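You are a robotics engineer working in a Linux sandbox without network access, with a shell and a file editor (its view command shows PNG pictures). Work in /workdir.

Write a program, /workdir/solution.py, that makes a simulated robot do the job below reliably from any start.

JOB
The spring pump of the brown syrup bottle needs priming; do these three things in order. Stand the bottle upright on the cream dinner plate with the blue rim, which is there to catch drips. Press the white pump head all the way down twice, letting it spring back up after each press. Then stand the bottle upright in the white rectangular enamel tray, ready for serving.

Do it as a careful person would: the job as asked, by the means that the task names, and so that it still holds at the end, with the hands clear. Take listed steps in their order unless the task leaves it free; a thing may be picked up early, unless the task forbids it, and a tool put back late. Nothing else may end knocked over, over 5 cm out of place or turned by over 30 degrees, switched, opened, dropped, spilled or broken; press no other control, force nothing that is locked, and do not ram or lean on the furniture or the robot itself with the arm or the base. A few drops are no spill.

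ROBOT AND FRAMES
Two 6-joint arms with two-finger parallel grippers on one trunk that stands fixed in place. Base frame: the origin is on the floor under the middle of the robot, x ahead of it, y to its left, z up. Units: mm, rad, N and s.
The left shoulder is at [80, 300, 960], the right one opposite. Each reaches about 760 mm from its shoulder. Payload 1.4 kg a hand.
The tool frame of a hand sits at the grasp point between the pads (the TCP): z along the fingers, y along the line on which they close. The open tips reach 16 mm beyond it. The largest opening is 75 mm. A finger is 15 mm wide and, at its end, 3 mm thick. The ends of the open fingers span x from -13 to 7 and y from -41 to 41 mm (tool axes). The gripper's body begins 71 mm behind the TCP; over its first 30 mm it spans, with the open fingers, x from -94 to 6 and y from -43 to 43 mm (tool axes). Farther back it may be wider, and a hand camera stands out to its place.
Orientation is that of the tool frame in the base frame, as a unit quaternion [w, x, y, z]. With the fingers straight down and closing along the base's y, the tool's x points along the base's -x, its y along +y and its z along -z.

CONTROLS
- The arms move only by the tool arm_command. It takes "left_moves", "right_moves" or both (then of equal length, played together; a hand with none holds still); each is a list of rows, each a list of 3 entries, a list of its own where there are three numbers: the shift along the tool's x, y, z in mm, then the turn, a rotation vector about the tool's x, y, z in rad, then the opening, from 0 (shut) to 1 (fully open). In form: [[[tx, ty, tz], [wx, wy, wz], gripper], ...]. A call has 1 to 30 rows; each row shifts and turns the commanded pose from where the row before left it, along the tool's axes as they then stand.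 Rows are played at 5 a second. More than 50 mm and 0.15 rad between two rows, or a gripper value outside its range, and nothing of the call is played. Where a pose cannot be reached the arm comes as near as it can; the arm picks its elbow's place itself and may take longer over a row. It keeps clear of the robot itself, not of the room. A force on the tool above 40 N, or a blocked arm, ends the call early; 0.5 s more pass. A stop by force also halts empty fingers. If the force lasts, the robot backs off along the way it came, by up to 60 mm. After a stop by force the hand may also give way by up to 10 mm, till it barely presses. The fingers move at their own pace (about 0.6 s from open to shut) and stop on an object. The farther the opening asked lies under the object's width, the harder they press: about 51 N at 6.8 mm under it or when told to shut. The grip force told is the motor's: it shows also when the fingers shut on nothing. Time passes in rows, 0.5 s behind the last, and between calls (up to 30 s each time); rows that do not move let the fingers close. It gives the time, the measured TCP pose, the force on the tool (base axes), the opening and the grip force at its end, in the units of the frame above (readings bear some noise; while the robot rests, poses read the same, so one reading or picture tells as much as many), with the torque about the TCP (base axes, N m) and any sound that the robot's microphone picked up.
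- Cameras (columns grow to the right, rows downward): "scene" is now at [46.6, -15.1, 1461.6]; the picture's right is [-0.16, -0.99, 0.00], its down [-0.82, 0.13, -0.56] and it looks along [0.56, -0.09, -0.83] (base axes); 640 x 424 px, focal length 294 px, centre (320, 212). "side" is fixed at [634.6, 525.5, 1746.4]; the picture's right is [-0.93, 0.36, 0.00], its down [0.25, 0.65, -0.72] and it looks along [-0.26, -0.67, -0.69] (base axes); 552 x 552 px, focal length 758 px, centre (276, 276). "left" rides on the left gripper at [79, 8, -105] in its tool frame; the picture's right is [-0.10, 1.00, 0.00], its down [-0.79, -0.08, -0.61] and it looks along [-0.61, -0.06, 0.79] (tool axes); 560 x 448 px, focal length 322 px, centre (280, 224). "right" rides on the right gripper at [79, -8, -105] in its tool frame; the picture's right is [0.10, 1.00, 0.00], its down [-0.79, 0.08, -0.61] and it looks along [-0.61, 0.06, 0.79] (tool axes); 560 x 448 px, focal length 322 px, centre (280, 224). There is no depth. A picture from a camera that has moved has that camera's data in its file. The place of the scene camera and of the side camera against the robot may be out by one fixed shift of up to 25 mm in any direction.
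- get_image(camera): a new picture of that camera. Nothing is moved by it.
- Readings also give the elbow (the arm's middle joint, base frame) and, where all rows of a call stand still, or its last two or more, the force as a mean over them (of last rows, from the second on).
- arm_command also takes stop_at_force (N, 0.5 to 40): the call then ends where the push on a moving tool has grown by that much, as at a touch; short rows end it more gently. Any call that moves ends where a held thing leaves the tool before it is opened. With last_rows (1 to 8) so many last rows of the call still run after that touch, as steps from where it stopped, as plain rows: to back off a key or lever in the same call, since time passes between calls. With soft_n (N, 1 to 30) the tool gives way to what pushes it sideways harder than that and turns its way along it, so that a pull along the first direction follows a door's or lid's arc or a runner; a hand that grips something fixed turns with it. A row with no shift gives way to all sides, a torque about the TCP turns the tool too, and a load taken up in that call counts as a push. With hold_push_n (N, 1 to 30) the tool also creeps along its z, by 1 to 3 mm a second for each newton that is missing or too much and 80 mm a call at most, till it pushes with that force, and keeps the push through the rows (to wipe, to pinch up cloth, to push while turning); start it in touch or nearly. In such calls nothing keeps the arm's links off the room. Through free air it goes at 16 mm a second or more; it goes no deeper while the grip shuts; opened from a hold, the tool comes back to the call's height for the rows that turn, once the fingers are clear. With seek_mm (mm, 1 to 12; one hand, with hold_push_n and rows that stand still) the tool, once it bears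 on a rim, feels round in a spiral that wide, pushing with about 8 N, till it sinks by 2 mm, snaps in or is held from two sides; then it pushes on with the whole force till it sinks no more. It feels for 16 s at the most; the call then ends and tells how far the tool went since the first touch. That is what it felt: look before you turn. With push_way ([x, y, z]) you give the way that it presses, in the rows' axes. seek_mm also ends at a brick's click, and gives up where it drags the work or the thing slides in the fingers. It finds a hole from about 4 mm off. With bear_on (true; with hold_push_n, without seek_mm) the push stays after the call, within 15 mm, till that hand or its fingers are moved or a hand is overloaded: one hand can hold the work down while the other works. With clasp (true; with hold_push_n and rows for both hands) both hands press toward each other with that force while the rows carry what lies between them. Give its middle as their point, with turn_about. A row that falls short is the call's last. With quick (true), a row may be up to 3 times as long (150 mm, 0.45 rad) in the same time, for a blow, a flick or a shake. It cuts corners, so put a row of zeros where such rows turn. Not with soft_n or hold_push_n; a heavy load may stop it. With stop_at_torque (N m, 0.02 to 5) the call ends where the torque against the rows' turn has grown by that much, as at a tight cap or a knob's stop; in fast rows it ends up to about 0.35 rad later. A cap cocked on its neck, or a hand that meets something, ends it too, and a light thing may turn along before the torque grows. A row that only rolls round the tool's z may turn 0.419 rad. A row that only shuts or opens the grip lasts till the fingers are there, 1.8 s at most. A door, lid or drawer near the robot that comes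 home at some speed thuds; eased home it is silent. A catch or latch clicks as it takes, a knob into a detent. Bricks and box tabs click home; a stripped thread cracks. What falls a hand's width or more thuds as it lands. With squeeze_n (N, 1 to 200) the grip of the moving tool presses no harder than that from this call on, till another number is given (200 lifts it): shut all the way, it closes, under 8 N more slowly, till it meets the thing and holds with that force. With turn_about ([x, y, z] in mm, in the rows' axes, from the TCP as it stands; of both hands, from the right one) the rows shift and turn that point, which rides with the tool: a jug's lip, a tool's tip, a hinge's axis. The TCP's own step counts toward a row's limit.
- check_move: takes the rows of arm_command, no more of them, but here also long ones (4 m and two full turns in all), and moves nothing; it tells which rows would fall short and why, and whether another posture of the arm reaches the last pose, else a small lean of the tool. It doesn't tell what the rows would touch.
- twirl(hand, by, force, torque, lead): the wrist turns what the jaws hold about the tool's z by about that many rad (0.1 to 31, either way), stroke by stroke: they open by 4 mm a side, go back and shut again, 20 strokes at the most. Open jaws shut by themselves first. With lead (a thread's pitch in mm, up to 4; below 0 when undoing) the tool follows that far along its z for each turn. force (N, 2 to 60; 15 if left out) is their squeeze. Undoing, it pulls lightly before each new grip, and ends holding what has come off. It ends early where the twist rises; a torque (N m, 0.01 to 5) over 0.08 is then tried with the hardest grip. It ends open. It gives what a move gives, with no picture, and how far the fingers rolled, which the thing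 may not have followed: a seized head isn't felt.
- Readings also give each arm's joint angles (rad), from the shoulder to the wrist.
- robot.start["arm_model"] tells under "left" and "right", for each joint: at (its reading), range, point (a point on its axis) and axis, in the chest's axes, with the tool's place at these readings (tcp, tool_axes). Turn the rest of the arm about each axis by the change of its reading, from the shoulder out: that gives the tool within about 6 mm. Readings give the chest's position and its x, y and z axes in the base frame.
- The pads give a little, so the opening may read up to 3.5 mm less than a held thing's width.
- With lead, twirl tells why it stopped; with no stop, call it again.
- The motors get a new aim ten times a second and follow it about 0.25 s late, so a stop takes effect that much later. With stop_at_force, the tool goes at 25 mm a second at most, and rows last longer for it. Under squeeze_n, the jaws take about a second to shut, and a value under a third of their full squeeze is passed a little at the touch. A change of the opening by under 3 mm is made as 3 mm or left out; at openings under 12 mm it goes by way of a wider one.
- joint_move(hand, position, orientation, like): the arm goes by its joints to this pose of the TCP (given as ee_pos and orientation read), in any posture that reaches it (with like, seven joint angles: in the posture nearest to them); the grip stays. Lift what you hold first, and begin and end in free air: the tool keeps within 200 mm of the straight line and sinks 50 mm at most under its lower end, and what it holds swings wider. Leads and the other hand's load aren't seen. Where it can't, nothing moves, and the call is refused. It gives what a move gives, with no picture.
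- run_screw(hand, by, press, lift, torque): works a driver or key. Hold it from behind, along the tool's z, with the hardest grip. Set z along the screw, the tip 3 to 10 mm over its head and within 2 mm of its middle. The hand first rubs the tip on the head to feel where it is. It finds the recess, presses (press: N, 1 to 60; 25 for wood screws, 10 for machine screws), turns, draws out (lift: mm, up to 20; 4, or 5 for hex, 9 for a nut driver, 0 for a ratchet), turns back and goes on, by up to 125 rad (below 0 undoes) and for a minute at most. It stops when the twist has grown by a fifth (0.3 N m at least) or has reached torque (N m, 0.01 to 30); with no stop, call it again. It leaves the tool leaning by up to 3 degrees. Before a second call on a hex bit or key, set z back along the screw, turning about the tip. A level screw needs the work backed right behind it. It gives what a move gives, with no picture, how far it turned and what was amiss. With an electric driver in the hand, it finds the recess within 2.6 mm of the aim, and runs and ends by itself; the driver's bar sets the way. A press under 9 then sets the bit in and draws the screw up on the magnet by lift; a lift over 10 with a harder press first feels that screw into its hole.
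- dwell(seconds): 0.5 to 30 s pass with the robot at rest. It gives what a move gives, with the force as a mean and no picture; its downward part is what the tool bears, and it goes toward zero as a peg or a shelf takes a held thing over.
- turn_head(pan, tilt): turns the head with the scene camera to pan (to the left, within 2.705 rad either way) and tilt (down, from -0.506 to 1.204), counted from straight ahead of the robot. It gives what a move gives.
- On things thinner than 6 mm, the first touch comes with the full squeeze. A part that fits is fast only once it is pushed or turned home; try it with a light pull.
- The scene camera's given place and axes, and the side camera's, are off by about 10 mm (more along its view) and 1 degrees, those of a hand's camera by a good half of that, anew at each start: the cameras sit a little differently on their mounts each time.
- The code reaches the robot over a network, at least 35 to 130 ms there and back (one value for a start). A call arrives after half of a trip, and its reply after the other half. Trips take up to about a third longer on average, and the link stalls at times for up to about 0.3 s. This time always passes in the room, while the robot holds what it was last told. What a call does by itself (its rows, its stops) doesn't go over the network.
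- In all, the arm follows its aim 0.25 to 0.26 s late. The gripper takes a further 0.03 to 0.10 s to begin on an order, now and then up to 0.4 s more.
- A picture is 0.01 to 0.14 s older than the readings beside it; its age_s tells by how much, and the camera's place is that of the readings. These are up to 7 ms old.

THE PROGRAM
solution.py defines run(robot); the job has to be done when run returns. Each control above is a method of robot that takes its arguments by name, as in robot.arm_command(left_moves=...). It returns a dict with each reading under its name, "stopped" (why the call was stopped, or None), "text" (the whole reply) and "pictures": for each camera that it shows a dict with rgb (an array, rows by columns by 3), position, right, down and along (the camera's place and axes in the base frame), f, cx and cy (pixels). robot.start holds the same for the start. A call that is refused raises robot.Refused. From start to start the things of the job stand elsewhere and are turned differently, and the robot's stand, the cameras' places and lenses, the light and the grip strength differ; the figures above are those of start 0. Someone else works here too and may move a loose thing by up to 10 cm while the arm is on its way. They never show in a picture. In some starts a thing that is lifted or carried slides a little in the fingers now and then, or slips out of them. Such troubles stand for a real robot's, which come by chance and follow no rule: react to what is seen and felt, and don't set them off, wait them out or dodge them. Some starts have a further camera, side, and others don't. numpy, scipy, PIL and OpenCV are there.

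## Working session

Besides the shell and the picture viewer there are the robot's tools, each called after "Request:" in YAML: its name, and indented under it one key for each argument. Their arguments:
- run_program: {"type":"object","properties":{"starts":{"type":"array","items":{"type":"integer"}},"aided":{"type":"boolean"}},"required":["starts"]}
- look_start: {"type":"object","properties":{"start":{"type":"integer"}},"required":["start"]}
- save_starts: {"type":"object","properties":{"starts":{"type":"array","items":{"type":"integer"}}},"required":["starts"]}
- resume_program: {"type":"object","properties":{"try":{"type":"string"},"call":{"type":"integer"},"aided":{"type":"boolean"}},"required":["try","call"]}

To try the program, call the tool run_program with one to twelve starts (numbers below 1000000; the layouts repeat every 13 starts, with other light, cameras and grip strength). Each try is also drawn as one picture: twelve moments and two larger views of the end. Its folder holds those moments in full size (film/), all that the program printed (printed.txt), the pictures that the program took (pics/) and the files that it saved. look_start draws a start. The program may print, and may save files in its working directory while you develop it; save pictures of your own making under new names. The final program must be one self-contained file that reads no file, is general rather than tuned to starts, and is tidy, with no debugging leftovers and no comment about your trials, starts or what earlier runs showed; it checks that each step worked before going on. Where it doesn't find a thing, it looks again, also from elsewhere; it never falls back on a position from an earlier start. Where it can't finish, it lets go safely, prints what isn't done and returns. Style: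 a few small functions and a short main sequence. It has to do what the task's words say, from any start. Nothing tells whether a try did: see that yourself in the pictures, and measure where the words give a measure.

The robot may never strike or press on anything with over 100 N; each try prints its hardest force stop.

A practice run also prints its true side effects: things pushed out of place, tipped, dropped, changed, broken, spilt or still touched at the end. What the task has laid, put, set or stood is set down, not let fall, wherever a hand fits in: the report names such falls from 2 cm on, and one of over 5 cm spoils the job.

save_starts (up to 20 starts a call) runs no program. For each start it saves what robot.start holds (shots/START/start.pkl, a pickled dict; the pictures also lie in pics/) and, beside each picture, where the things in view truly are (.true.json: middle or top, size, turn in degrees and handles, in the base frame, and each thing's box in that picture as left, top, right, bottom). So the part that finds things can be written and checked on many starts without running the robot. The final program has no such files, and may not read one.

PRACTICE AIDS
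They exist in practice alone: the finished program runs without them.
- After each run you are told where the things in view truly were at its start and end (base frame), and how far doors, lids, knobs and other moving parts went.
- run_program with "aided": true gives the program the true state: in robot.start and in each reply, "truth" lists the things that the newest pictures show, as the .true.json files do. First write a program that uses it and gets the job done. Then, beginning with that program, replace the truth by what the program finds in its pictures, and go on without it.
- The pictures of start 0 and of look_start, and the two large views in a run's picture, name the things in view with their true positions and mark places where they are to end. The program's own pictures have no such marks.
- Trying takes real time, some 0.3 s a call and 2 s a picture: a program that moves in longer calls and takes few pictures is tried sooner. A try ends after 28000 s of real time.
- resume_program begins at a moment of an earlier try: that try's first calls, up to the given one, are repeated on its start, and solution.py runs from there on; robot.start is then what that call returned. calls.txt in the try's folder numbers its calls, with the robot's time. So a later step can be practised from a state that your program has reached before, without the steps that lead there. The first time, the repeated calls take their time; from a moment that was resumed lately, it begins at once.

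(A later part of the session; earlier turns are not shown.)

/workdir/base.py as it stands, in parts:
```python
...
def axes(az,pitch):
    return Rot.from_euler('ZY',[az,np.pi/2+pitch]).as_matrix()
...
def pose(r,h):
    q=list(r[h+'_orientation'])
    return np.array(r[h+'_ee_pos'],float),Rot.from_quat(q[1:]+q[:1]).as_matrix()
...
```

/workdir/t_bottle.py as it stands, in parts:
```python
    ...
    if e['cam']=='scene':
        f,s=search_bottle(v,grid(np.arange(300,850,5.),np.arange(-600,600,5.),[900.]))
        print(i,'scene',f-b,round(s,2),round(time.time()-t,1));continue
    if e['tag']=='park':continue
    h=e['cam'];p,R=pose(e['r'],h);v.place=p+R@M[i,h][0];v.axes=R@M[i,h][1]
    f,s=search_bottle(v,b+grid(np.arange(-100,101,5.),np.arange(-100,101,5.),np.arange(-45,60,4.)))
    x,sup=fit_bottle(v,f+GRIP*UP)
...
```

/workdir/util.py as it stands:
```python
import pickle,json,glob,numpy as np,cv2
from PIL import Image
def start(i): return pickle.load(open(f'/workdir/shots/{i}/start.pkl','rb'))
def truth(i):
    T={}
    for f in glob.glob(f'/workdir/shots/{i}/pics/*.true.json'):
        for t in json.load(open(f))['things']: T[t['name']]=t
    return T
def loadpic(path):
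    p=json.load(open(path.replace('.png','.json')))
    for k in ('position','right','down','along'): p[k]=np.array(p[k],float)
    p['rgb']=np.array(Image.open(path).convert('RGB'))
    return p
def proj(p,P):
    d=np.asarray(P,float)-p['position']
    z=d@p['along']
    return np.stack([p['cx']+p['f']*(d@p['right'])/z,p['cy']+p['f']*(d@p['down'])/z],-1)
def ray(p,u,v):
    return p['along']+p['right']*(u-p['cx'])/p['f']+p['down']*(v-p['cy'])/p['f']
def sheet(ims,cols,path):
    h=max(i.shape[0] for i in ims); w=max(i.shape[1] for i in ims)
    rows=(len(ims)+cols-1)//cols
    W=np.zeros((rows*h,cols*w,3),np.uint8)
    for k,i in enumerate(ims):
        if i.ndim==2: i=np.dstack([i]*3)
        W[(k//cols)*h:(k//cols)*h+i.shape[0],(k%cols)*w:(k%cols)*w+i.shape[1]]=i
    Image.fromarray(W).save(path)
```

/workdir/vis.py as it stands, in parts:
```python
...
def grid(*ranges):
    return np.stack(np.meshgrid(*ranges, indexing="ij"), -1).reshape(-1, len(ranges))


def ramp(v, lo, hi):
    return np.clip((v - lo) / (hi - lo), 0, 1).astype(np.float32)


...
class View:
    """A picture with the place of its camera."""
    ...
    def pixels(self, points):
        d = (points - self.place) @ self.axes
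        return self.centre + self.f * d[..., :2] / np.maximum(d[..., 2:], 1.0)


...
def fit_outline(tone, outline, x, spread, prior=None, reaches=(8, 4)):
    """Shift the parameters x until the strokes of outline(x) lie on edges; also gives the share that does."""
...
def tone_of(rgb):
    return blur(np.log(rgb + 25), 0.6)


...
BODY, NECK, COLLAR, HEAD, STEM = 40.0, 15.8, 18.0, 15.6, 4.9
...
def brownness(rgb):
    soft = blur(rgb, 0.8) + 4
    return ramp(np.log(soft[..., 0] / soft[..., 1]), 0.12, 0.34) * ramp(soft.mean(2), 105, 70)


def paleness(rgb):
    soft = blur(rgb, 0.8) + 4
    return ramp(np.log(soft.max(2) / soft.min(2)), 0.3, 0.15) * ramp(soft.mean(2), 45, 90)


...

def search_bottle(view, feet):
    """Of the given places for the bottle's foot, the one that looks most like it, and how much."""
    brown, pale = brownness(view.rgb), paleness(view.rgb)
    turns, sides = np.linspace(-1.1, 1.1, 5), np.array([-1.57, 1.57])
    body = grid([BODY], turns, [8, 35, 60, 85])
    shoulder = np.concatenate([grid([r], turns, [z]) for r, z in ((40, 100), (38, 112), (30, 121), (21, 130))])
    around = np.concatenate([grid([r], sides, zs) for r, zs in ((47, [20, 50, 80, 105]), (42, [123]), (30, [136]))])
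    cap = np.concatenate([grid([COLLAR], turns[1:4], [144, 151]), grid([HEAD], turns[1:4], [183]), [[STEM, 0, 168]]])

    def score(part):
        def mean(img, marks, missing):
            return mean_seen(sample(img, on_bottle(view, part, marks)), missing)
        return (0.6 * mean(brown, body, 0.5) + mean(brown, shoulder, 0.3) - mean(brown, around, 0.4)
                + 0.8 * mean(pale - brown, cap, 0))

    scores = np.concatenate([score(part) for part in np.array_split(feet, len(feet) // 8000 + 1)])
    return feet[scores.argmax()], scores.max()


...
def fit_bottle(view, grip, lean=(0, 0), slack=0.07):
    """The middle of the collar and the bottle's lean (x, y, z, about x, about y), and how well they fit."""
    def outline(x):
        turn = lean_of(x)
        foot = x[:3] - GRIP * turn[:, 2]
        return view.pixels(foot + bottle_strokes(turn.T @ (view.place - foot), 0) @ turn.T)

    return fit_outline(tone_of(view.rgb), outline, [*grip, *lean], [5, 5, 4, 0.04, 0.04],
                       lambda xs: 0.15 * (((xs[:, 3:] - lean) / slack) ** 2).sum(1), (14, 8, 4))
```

View /workdir/pics/a.png

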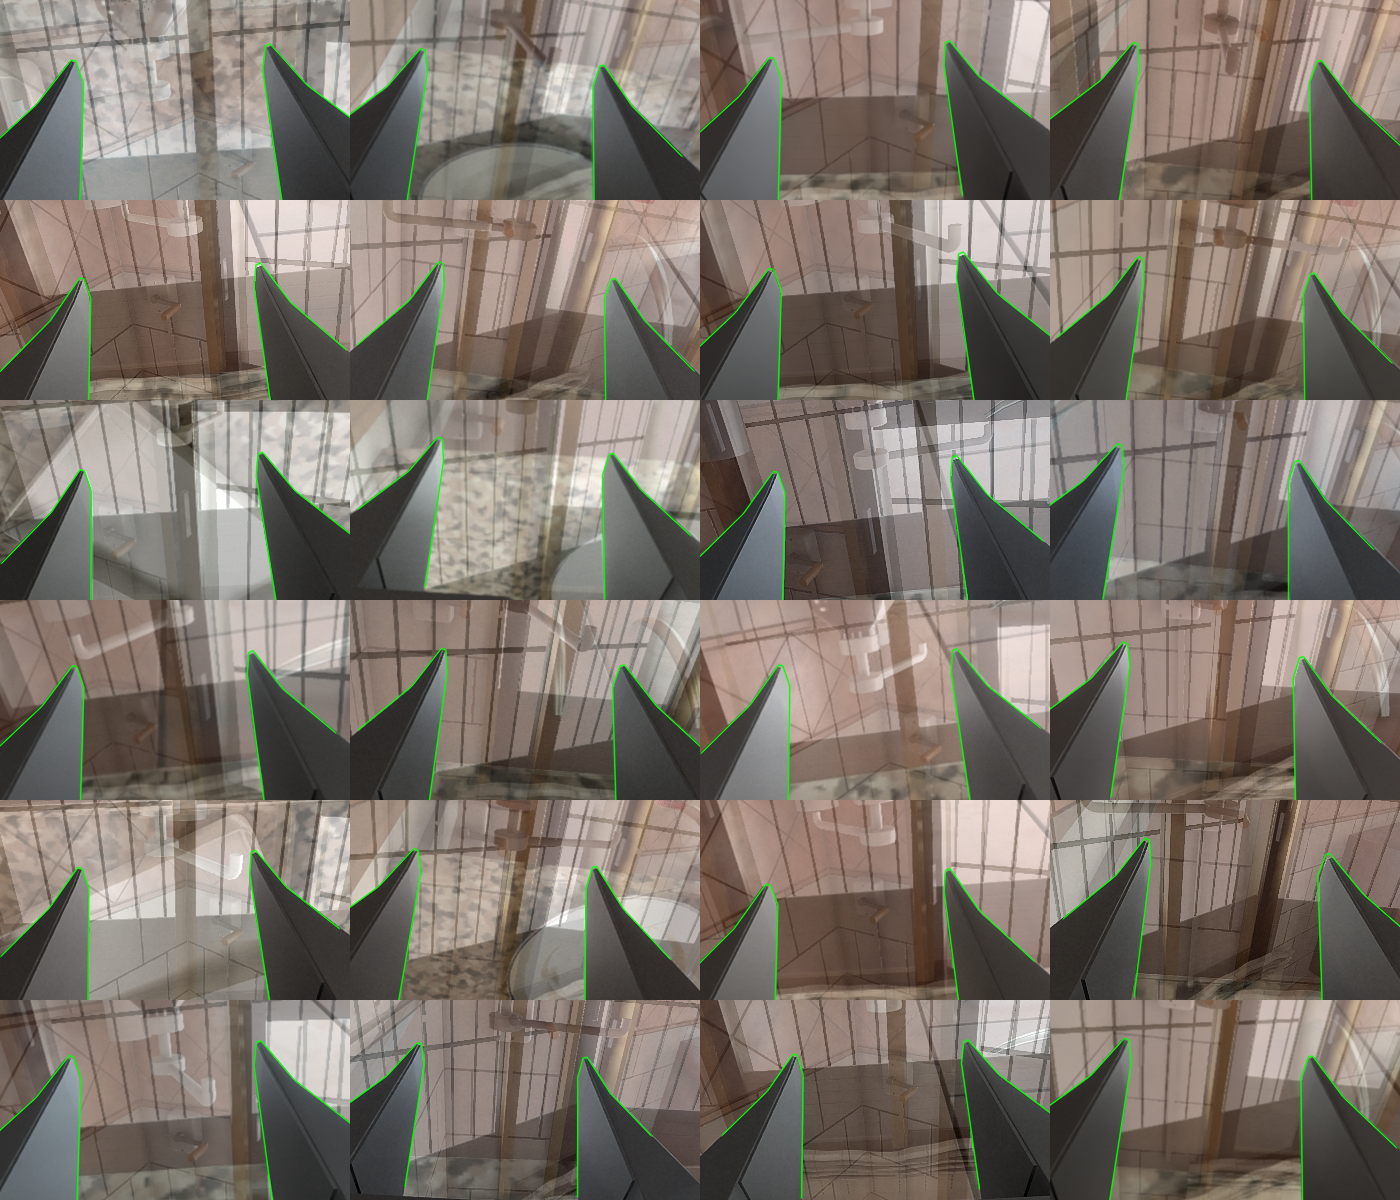

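```bash
cd /workdir; python3 - <<'E'
from util import *
from vis import *
L={i:pickle.load(open(f'runs/004_start{i}/log.pkl','rb')) for i in range(12)}
ims=[]
for i in L:
    e=L[i][0];v=View(e['pic']);T=e['truth']
    b=np.array(T['cocoa syrup bottle']['centre'],float)
    row=[]
    for c in (b+[0,0,20],np.array(T['dirty mug']['centre'],float) if 'dirty mug' in T else np.array([771+{0:0,4:0,8:0,12:0,11:150}.get(i,50),-280,948.])):
        u,w=v.pixels(c).astype(int)
        cr=e['pic']['rgb'][w-50:w+50,u-50:u+50]
        ims.append(cv2.resize(cr,None,fx=2.6,fy=2.6,interpolation=cv2.INTER_CUBIC))
        m=brownness(cr.astype(np.float32))>0.8
        row.append(np.median(cr[m],0))
    print(i,row,np.median(v.rgb[150:280,150:500].reshape(-1,3),0))
sheet(ims,6,'pics/a.png')
E
```

```text
0 [array([53., 37., 30.]), array([70., 40., 28.])] [150. 147. 136.]
1 [array([55., 35., 27.]), array([60.5, 34. , 22. ])] [156. 147. 133.]
2 [array([60., 40., 30.]), array([74., 40., 26.])] [173. 157. 141.]
3 [array([41., 28., 21.]), array([67., 38., 25.])] [144. 144. 136.]
4 [array([47., 30., 21.]), array([55., 30., 18.])] [139. 130. 113.]
5 [array([49., 32., 28.]), array([50., 27., 19.])] [141. 128. 120.]
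6 [array([48., 32., 27.]), array([50., 29., 20.])] [130. 120. 110.]
7 [array([54., 35., 27.]), array([71., 41., 28.])] [173. 161. 147.]
8 [array([48. , 33. , 25.5]), array([69., 39., 26.])] [141. 136. 126.]
9 [array([47., 31., 23.]), array([58., 32., 21.])] [144. 140. 127.]
10 [array([59., 41., 36.]), array([70., 41., 29.])] [180. 172. 165.]
11 [array([52., 32., 23.]), array([69., 40., 26.])] [143. 124. 111.]
```

View /workdir/pics/a.png

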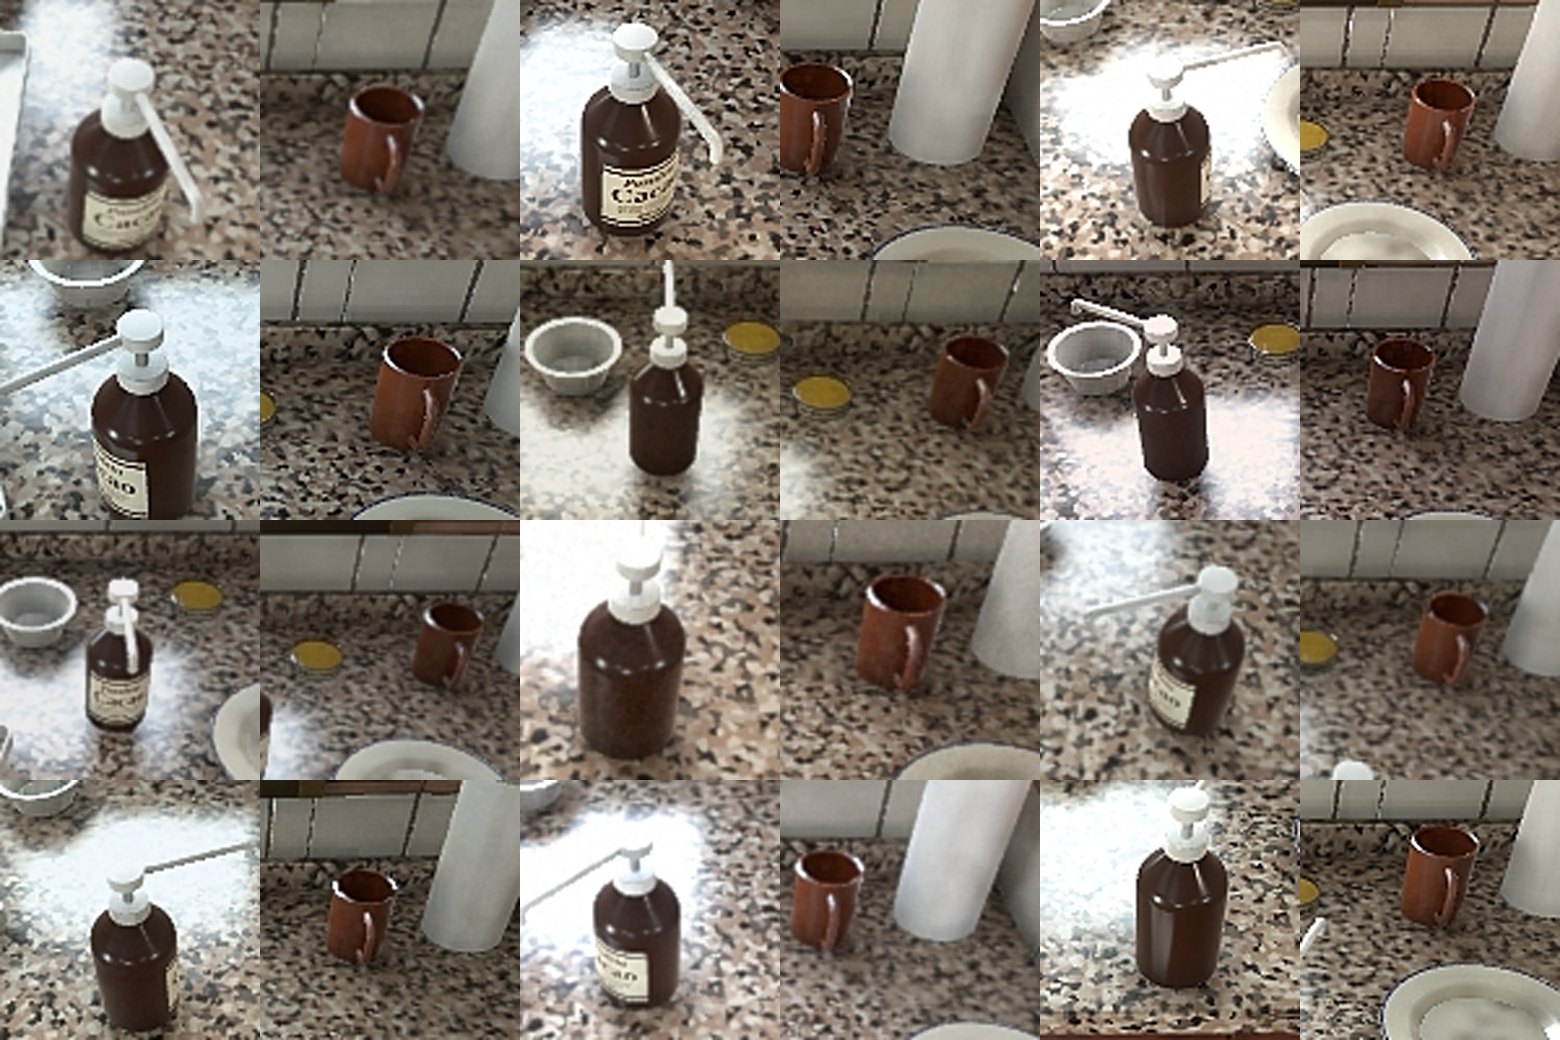

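```bash
cd /workdir; python3 - <<'E'
s=open('vis.py').read()
s=s.replace('''    return ramp(np.log(soft[..., 0] / soft[..., 1]), 0.12, 0.34) * ramp(soft.mean(2), 105, 70)''','''    red = np.log(soft[..., 0] / soft[..., 1])
    return ramp(red, 0.12, 0.32) * ramp(red, 1.2, 0.65) * ramp(soft.mean(2), 105, 70)''')
s=s.replace('''def paleness(rgb):''','''def paleness(rgb, white):''').replace("ramp(soft.mean(2), 45, 90)","ramp(soft.mean(2), 0.6 * white, white)")
s=s.replace("def search_bottle(view, feet):","def search_bottle(view, feet, white):").replace("paleness(view.rgb)","paleness(view.rgb, white)")
s=s.replace("+ 0.8 * mean(pale - brown, cap, 0))","+ mean(pale - brown, cap, 0))")
open('vis.py','w').write(s)
s=open('t_bottle.py').read()
s=s.replace("[900.]))","[900.]),200)").replace("np.arange(-45,60,4.)))","np.arange(-45,60,4.)),90)")
s=s.replace("p,R=pose(e['r'],h);","p0,R0=pose(start(i),h);v0=View(start(i)['pictures'][h]);R=v.axes@v0.axes.T@R0;p=v.place-R@R0.T@(v0.place-p0);")
open('t_bottle.py','w').write(s)
E
python3 t_bottle.py
```

```text
0 scene [-11.  16.   0.] 1.56 0.2
   l far coarse [16.1 -3.2 13. ] 1.94 sup 0.47 roll,pitch [ 0.3 -0.1] tcp true-read [ -5.7  24.7 -42.3] 0.3
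   l near coarse [ 2.1 -5.5 -4.6] 1.84 sup 0.39 roll,pitch [-1.3 -3.1] tcp true-read [-28.7  24.4 -61.8] 0.3
   r far coarse [29.6  4.1 -0.4] 1.62 sup 0.67 roll,pitch [-2.9  4.9] tcp true-read [-4.1  3.8 11.6] 0.3
1 scene [11. 22.  0.] 1.67 0.2
   l far coarse [-13.3   4.8  -1.6] 1.81 sup 0.47 roll,pitch [-1.2  0.2] tcp true-read [-59.3   7.6  -0. ] 0.3
   l near coarse [-13.8   5.5   5.8] 1.93 sup 0.37 roll,pitch [2.2 1.7] tcp true-read [-104.4   15.9    8.6] 0.4
   r far coarse [16.   4.3  4.5] 1.74 sup 0.44 roll,pitch [6.7 0.2] tcp true-read [-96.8 -12.9 -19.3] 0.3
2 scene [4. 0. 0.] 1.96 0.2
   l far coarse [20.8 -0.8  0.4] 1.81 sup 0.76 roll,pitch [ 1.8 -1.7] tcp true-read [ 0.1 -7.8  8.1] 0.3
   l near coarse [32.8 -2.9  0.5] 1.82 sup 0.74 roll,pitch [2.1 0.6] tcp true-read [-0.3 -6.5 10.1] 0.3
   r far coarse [-3.8  6.6 -8.6] 1.7 sup 0.5 roll,pitch [-0.2  2.7] tcp true-read [-69.2  -6.4  -8.3] 0.3
   r near coarse [-23.4  -0.3  -0.9] 1.53 sup 0.46 roll,pitch [0.7 1.4] tcp true-read [-43.  -10.5  -1.3] 0.3
3 scene [ -5. -10.   0.] 1.67 0.2
   l far coarse [58.7 -3.9 -0.2] 1.72 sup 0.71 roll,pitch [-0.3 -2. ] tcp true-read [ 3.6 -1.6  3. ] 0.4
   r far coarse [-30.9  -0.4   0.6] 1.73 sup 0.51 roll,pitch [ 4.2 -0.1] tcp true-read [-74.5 -23.9 -16.6] 0.4
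   r near coarse [-13.3   7.  -12.3] 1.74 sup 0.47 roll,pitch [3.3 1.5] tcp true-read [-49.1   9.9 -10. ] 0.4
4 scene [ 27. -16.   0.] 1.89 0.2
   l far coarse [8.4 8.1 5.1] 1.88 sup 0.43 roll,pitch [-3.9  0.4] tcp true-read [-42.9   8.4  -5.1] 0.4
   l near coarse [22.1  1.9 -0.1] 1.75 sup 0.68 roll,pitch [-1.8  1.6] tcp true-read [ 0.4  1.  -5.2] 0.3
   r far coarse [13.4 -5.  -4. ] 1.66 sup 0.77 roll,pitch [2.3 0.9] tcp true-read [-6.3 -1.5  3.7] 0.3
   r near coarse [ 3.2 -1.7 -1.7] 1.63 sup 0.43 roll,pitch [-1.4 -2.1] tcp true-read [-82.3   7.7 -14.6] 0.4
5 scene [7. 3. 0.] 2.05 0.2
   l far coarse [-0.7  0.   1. ] 1.78 sup 0.5 roll,pitch [ 3.1 -3.5] tcp true-read [-46.5   9.5 -42.6] 0.4
   l near coarse [34.9 -5.5  7.6] 1.62 sup 0.67 roll,pitch [2.6 6.2] tcp true-read [  5.2   3.8 -11.9] 0.4
   r far coarse [51.9  6.6  2.4] 1.54 sup 0.79 roll,pitch [-0.6  1.4] tcp true-read [ 0.  -0.6  7.5] 0.4
   r near coarse [ 2.6  0.2 -2.1] 1.38 sup 0.7 roll,pitch [-0.2  2.2] tcp true-read [-0.5  3.   5.7] 0.3
6 scene [18. 18.  0.] 1.32 0.2
   l far coarse [47.4 -5.7 -1.1] 1.82 sup 0.69 roll,pitch [2.8 0.6] tcp true-read [-2.1 -3.8  9.5] 0.4
   r far coarse [-12.6  -1.2  -1.1] 1.73 sup 0.54 roll,pitch [-2.2  0.9] tcp true-read [-119.9    0.9    4.6] 0.3
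7 scene [12. 18.  0.] 2.05 0.2
   l far coarse [24.5 -2.   9.2] 2.03 sup 0.5 roll,pitch [-1.3 -1.3] tcp true-read [-23.   22.3 -42.6] 0.3
   l near coarse [-10.8   6.8  -5.6] 1.83 sup 0.61 roll,pitch [3.3 7.4] tcp true-read [  2.5  13.5 -27. ] 0.3
   r far coarse [-2.9  7.1 -1.8] 1.75 sup 0.54 roll,pitch [1.  0.9] tcp true-read [-74.5   3.6  11.2] 0.3
   r near coarse [-1.2  1.   4.9] 1.55 sup 0.28 roll,pitch [ 2.6 -4.4] tcp true-read [ 42.2 -11.3  19. ] 0.4
8 scene [ 17. -25.   0.] 1.59 0.2
   l far coarse [48.4 -2.1  6.5] 1.89 sup 0.65 roll,pitch [-4.   4.6] tcp true-read [ 0.  11.5  4.5] 0.4
   r far coarse [ 9.3 -4.4  0.6] 1.73 sup 0.54 roll,pitch [-1.9  4.1] tcp true-read [-71.3  -1.3 -17. ] 0.3
   r near coarse [-19.6  10.   -6.6] 1.58 sup 0.43 roll,pitch [-3.4  0.9] tcp true-read [ 17.   -6.8 -12.4] 0.3
9 scene [-17.  -5.   0.] 1.78 0.2
   l far coarse [28.7 -4.6  2.8] 1.79 sup 0.72 roll,pitch [0.1 0.8] tcp true-read [-0.  -4.5  6.1] 0.3
   l near coarse [10.2  2.4 12.8] 1.79 sup 0.45 roll,pitch [-3.5  0.6] tcp true-read [-43.6   6.9  10.6] 0.4
   r far coarse [65.1 12.1 -1. ] 1.67 sup 0.67 roll,pitch [-0.7  2.8] tcp true-read [-0.3  3.8  8.2] 0.3
   r near coarse [-2.1  5.8  3.9] 1.62 sup 0.43 roll,pitch [2.3 2.2] tcp true-read [-46.8  -2.1   9.4] 0.3
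10 scene [ 1. 18.  0.] 1.61 0.2
   l far coarse [18.1 -4.2 -2.9] 1.6 sup 0.72 roll,pitch [1.8 6.3] tcp true-read [  6.1   6.  -15.5] 0.3
   r far coarse [49.7 -3.  18.7] 1.58 sup 0.49 roll,pitch [-0.4 -4.5] tcp true-read [-60.5   8.5 -18.5] 0.4
   r near coarse [ -5.4 -10.9   0.3] 1.45 sup 0.38 roll,pitch [ 4.5 -1.8] tcp true-read [-84.3   7.5   0.9] 0.4
11 scene [39. -5.  0.] 2.02 0.2
   l far coarse [-28.5   0.6  -2.7] 1.87 sup 0.49 roll,pitch [-3.7  5.3] tcp true-read [-81.7  -0.5  37.7] 0.4
   l near coarse [-3.   0.5 -1.6] 1.81 sup 0.46 roll,pitch [-4.2  4.9] tcp true-read [-62.1  -4.5  19.7] 0.3
   r far coarse [32.4  3.1 -0.5] 1.72 sup 0.65 roll,pitch [-1.3  1.5] tcp true-read [4.2 2.4 8.9] 0.3
   r near coarse [21.7  4.8  0.5] 1.6 sup 0.7 roll,pitch [-1.   1.8] tcp true-read [-2.3  1.3  3.9] 0.3
```

View /workdir/pics/a.png

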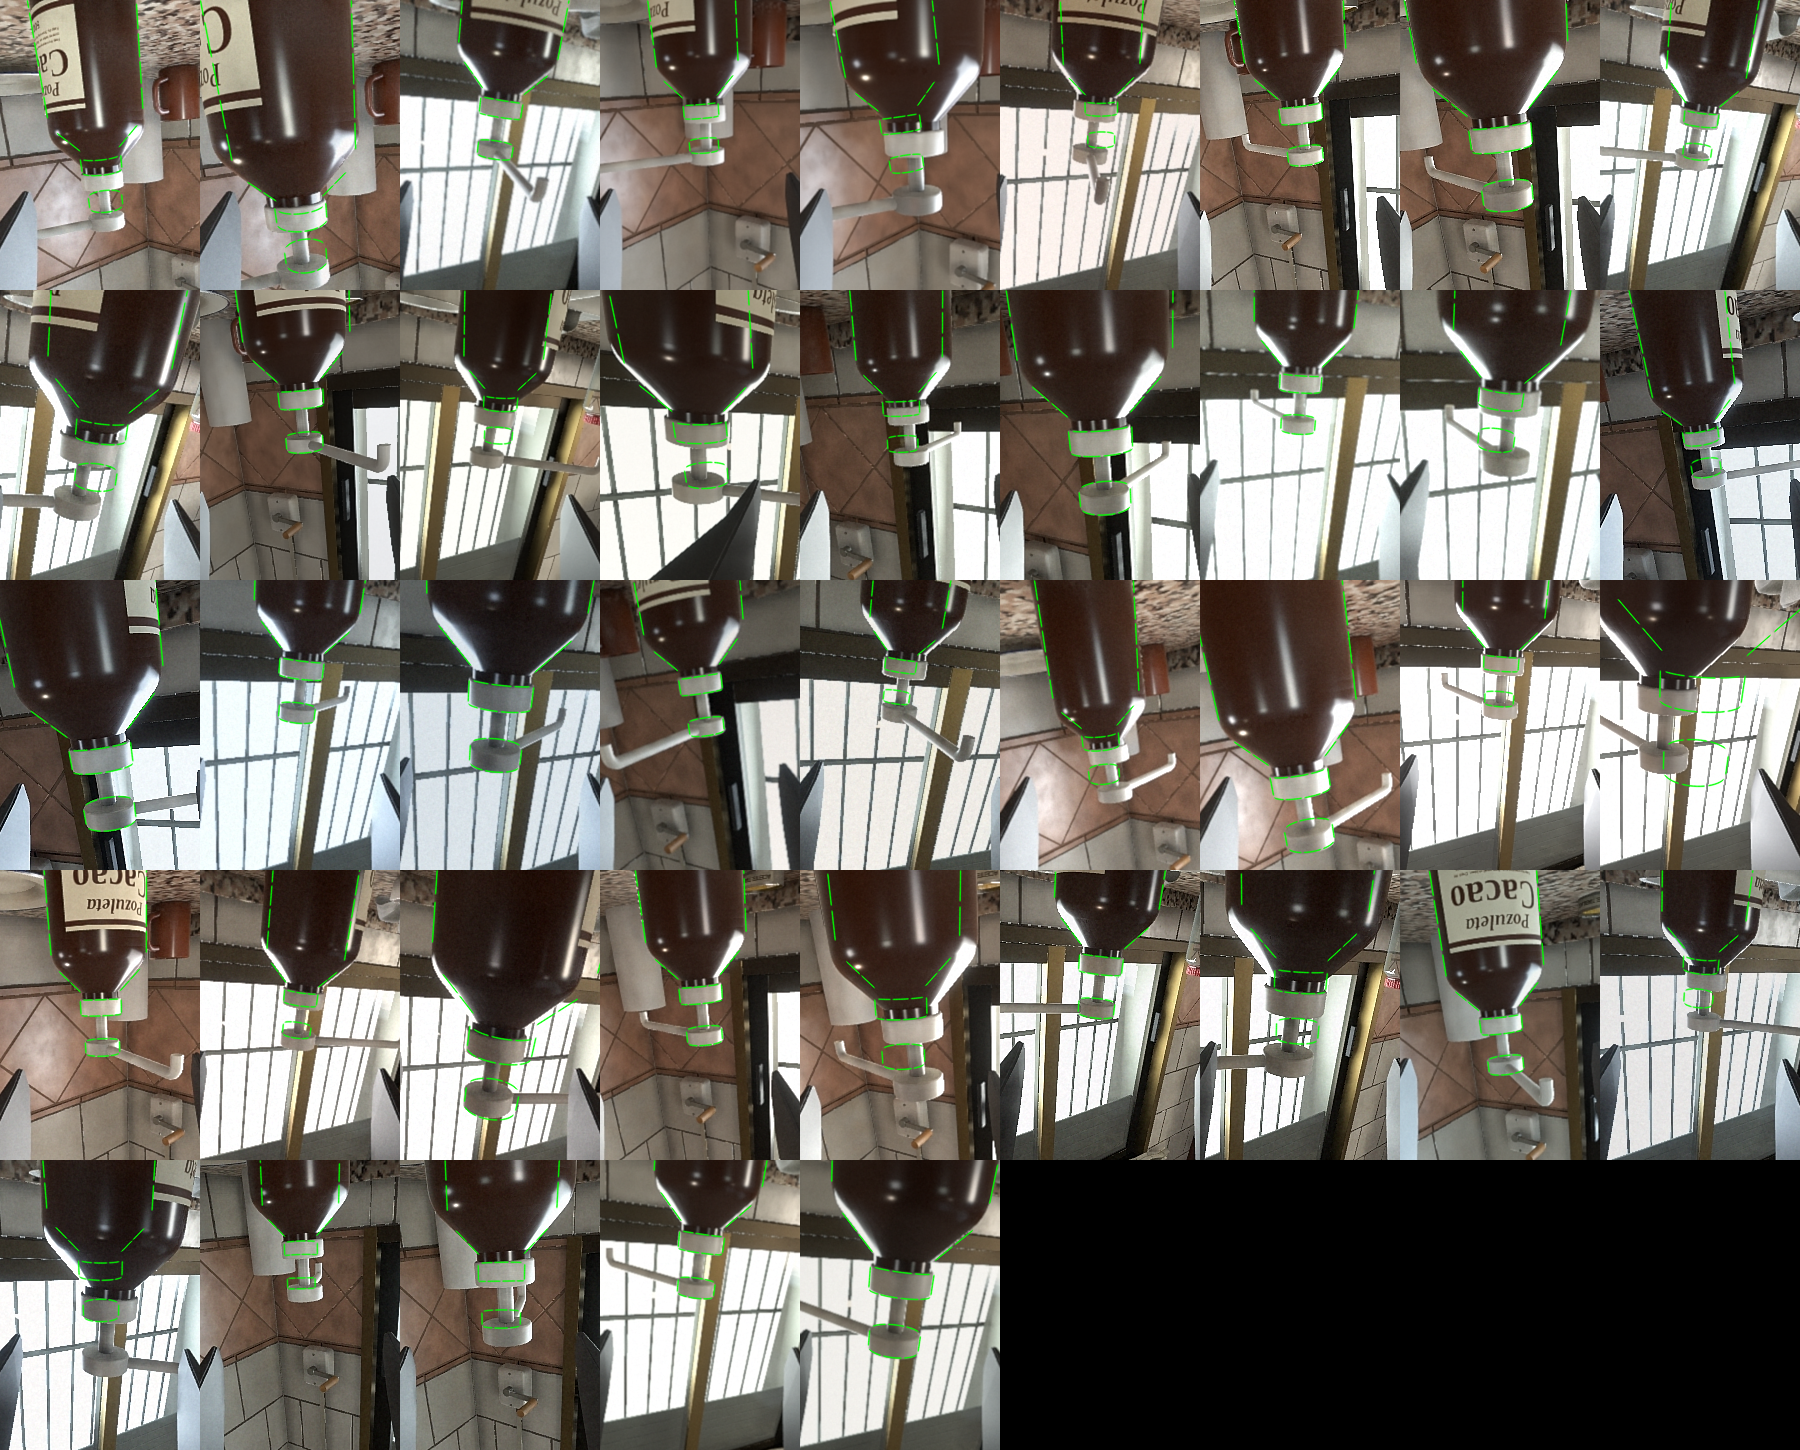

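```bash
cd /workdir; python3 - <<'E'
s=open('vis.py').read()
a=s.index('    turns, sides = np.linspace');b=s.index('    def score(part):')
s=s[:a]+'''    turns, sides = np.linspace(-1.3, 1.3, 5), np.array([-1.57, 1.57])
    body = grid([BODY - 2], turns, [8, 35, 60, 85])
    shoulder = np.concatenate([grid([r], turns, [z]) for r, z in ((38, 101), (36, 112), (28, 121), (19, 130))]
                              + [grid([NECK], turns[1:4] * 0.7, [138])])
    around = np.concatenate([grid([r], sides, zs) for r, zs in ((46, [20, 50, 80, 105]), (40, [123]), (28, [136]))])
    cap = np.concatenate([grid([COLLAR - 1], turns, [144, 151]), grid([HEAD - 1], turns[::2], [183]), [[STEM, 0, 168]]])

'''+s[b:]
a=s.index('    return fit_outline(tone_of(view.rgb), outline, [*grip');
s=s[:a]+'''    tone, lean = tone_of(view.rgb), np.array(lean, float)
    fits = [fit_outline(tone, outline, [*(view.place + (grip - view.place) * k), *lean], [5, 5, 4, 0.04, 0.04],
                        lambda xs: 0.2 * (((xs[:, 3:] - lean) / slack) ** 2).sum(1), (12, 7, 4))
            for k in (0.72, 0.8, 0.87, 0.94, 1.0, 1.08, 1.17)]
    return max(fits, key=lambda fit: fit[1])
'''
open('vis.py','w').write(s)
E
python3 t_bottle.py
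```

```text
0 scene [-11.  16.   0.] 1.36 0.2
   l far coarse [ 8.3 -5.  -3.3] 1.93 sup 0.57 roll,pitch [1.1 8.4] tcp true-read [  5.3  23.6 -29.5] 0.7
   l near coarse [ 5.6 -2.7 -3.4] 1.79 sup 0.59 roll,pitch [1.  9.3] tcp true-read [  5.8  22.5 -31.1] 0.7
   r far coarse [106.9  -6.2  12.2] 1.54 sup 0.67 roll,pitch [-2.9  3.3] tcp true-read [-3.2  3.6  7.1] 0.7
1 scene [26. 17.  0.] 1.54 0.2
   l far coarse [42.  -0.9 -0.6] 1.69 sup 0.65 roll,pitch [-3.6  1.3] tcp true-read [3.6 2.2 4.1] 0.8
   l near coarse [-64.3   8.    4.4] 1.72 sup 0.41 roll,pitch [-0.6  3. ] tcp true-read [-196.7   24.6    7.1] 0.8
   r far coarse [ 9.7  1.3 -2.8] 1.7 sup 0.71 roll,pitch [-0.7  5.3] tcp true-read [-2.  -2.3  6.2] 0.8
2 scene [-6.  5.  0.] 1.84 0.2
   l far coarse [21.3 -0.7  0.4] 1.74 sup 0.77 roll,pitch [ 1.7 -1. ] tcp true-read [ 1.  -7.7 10.2] 0.7
   l near coarse [18.3  0.5  0.5] 1.76 sup 0.74 roll,pitch [2.1 0.1] tcp true-read [-1.3 -6.5  9.4] 0.7
   r far coarse [114.2   6.   14.6] 1.6 sup 0.66 roll,pitch [-4.5  3.5] tcp true-read [-1.4  1.7  2.2] 0.7
   r near coarse [67.4 17.2 16.4] 1.47 sup 0.61 roll,pitch [-3.5  4.2] tcp true-read [-0.4  1.  -1.2] 0.7
3 scene [ -5. -15.   0.] 1.56 0.2
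   l far coarse [17.8 -0.7  0.3] 1.74 sup 0.71 roll,pitch [-0.3 -2.2] tcp true-read [ 5.5 -1.6  3.1] 0.7
   r far coarse [103.5   3.7  15.4] 1.67 sup 0.74 roll,pitch [-2.4  3.9] tcp true-read [  3.1 -10.8  -3.5] 0.8
   r near coarse [ 79.3 -39.   18.9] 1.67 sup 0.77 roll,pitch [-1.8  4.5] tcp true-read [-1.9 -5.3 -4.6] 0.7
4 scene [ 22. -16.   0.] 1.71 0.2
   l far coarse [30.6  2.3 -0.8] 1.8 sup 0.74 roll,pitch [-1.1 10.7] tcp true-read [ 3.2  0.7 20.3] 0.6
   l near coarse [18.2 -0.7  0.1] 1.67 sup 0.7 roll,pitch [-1.5  1.8] tcp true-read [ 0.8  0.8 -4.7] 0.6
   r far coarse [24.2 -0.4 -8.4] 1.62 sup 0.77 roll,pitch [2.4 1.6] tcp true-read [-8.6 -1.5  5.6] 0.7
   r near coarse [61.8 -3.3  6.8] 1.57 sup 0.7 roll,pitch [2.1 4.4] tcp true-read [-5.3  2.6  6. ] 0.7
5 scene [-3.  3.  0.] 1.83 0.2
   l far coarse [17.2  0.6  1. ] 1.66 sup 0.76 roll,pitch [1.8 5. ] tcp true-read [  0.4   4.3 -10.9] 0.7
   l near coarse [17.2 -1.4  3.6] 1.51 sup 0.67 roll,pitch [2.7 6.5] tcp true-read [  5.2   3.9 -11.6] 0.7
   r far coarse [45.   5.1  2.6] 1.45 sup 0.8 roll,pitch [-0.5  0.9] tcp true-read [-0.2 -0.7  6.3] 0.7
   r near coarse [ 2.6  0.1 -2. ] 1.35 sup 0.7 roll,pitch [-0.2  2.1] tcp true-read [-0.5  2.9  5.7] 0.7
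6 scene [ 3. 18.  0.] 1.12 0.2
   l far coarse [18.3  0.3  1. ] 1.71 sup 0.76 roll,pitch [ 2.8 -2.5] tcp true-read [12.6 -4.1  3. ] 0.7
   r far coarse [100.3  -3.3   6.2] 1.67 sup 0.82 roll,pitch [-1.3  0.2] tcp true-read [-0.8  1.2  7.9] 0.7
7 scene [12. 13.  0.] 1.93 0.2
   l far coarse [ 59.3 -11.8   5.9] 1.77 sup 0.63 roll,pitch [0.9 3.2] tcp true-read [ 17.8  12.5 -32.3] 0.7
   l near coarse [21.  -6.   2.5] 1.76 sup 0.61 roll,pitch [3.5 8.4] tcp true-read [  3.3  13.3 -25.8] 0.7
   r far coarse [44.7 -3.2 -6.2] 1.63 sup 0.67 roll,pitch [1.  1.9] tcp true-read [-2.9  2.5 16.6] 0.7
   r near coarse [34.7 -5.7  0.7] 1.52 sup 0.49 roll,pitch [0.8 5.6] tcp true-read [14.   2.5 19.9] 0.7
8 scene [ 22. -25.   0.] 1.37 0.2
   l far coarse [66.5 -5.   3. ] 1.83 sup 0.66 roll,pitch [-4.2  3.9] tcp true-read [ 0.  11.6  2.9] 0.6
   r far coarse [84.1 -6.6 14.7] 1.69 sup 0.72 roll,pitch [-2.2  5. ] tcp true-read [ 4.5 -3.1 -5.4] 0.6
   r near coarse [-12.1   0.7 -15.6] 1.42 sup 0.41 roll,pitch [ 3.  -2.7] tcp true-read [ 35.6 -17.3 -21.2] 0.7
9 scene [-17.  -5.   0.] 1.7 0.2
   l far coarse [44.1 -1.3  2.8] 1.69 sup 0.72 roll,pitch [0.1 0.6] tcp true-read [-0.2 -4.6  5.6] 0.7
   l near coarse [13.3 -0.5  1.6] 1.72 sup 0.7 roll,pitch [-0.   0.2] tcp true-read [-2.1 -3.8  2.9] 0.7
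   r far coarse [59.9 -2.5  3.1] 1.58 sup 0.68 roll,pitch [-0.7  3. ] tcp true-read [0.6 3.9 9. ] 0.7
   r near coarse [104.9   8.   19.5] 1.52 sup 0.57 roll,pitch [ 0.7 -1. ] tcp true-read [-4.9  3.  -0.8] 0.7
10 scene [ 1. 18.  0.] 1.52 0.2
   l far coarse [12.5 -2.3 -2.2] 1.52 sup 0.75 roll,pitch [1.6 6.8] tcp true-read [  7.5   6.2 -13.7] 0.7
   r far coarse [109.5 -10.6  16.5] 1.53 sup 0.64 roll,pitch [1.8 4.7] tcp true-read [2.2 0.  7.4] 0.8
   r near coarse [-3.7  0.4 -3. ] 1.38 sup 0.58 roll,pitch [1.  3.3] tcp true-read [-3.   0.2 -1.7] 0.8
11 scene [39. -5.  0.] 1.88 0.2
   l far coarse [50.9 -0.3 -1. ] 1.84 sup 0.78 roll,pitch [-0.9 -2. ] tcp true-read [-1.7 -5.4 10.2] 0.7
   l near coarse [31.   1.3  2.9] 1.73 sup 0.77 roll,pitch [-0.9 -0.7] tcp true-read [ 0.4 -7.5 11.2] 0.9
   r far coarse [102.2  -4.8   4.2] 1.68 sup 0.69 roll,pitch [ 0.4 -0.3] tcp true-read [3.8 1.9 4.4] 0.7
   r near coarse [-4.2  0.8 -4. ] 1.55 sup 0.7 roll,pitch [-1.   2.1] tcp true-read [-3.4  1.1  4. ] 0.8
```

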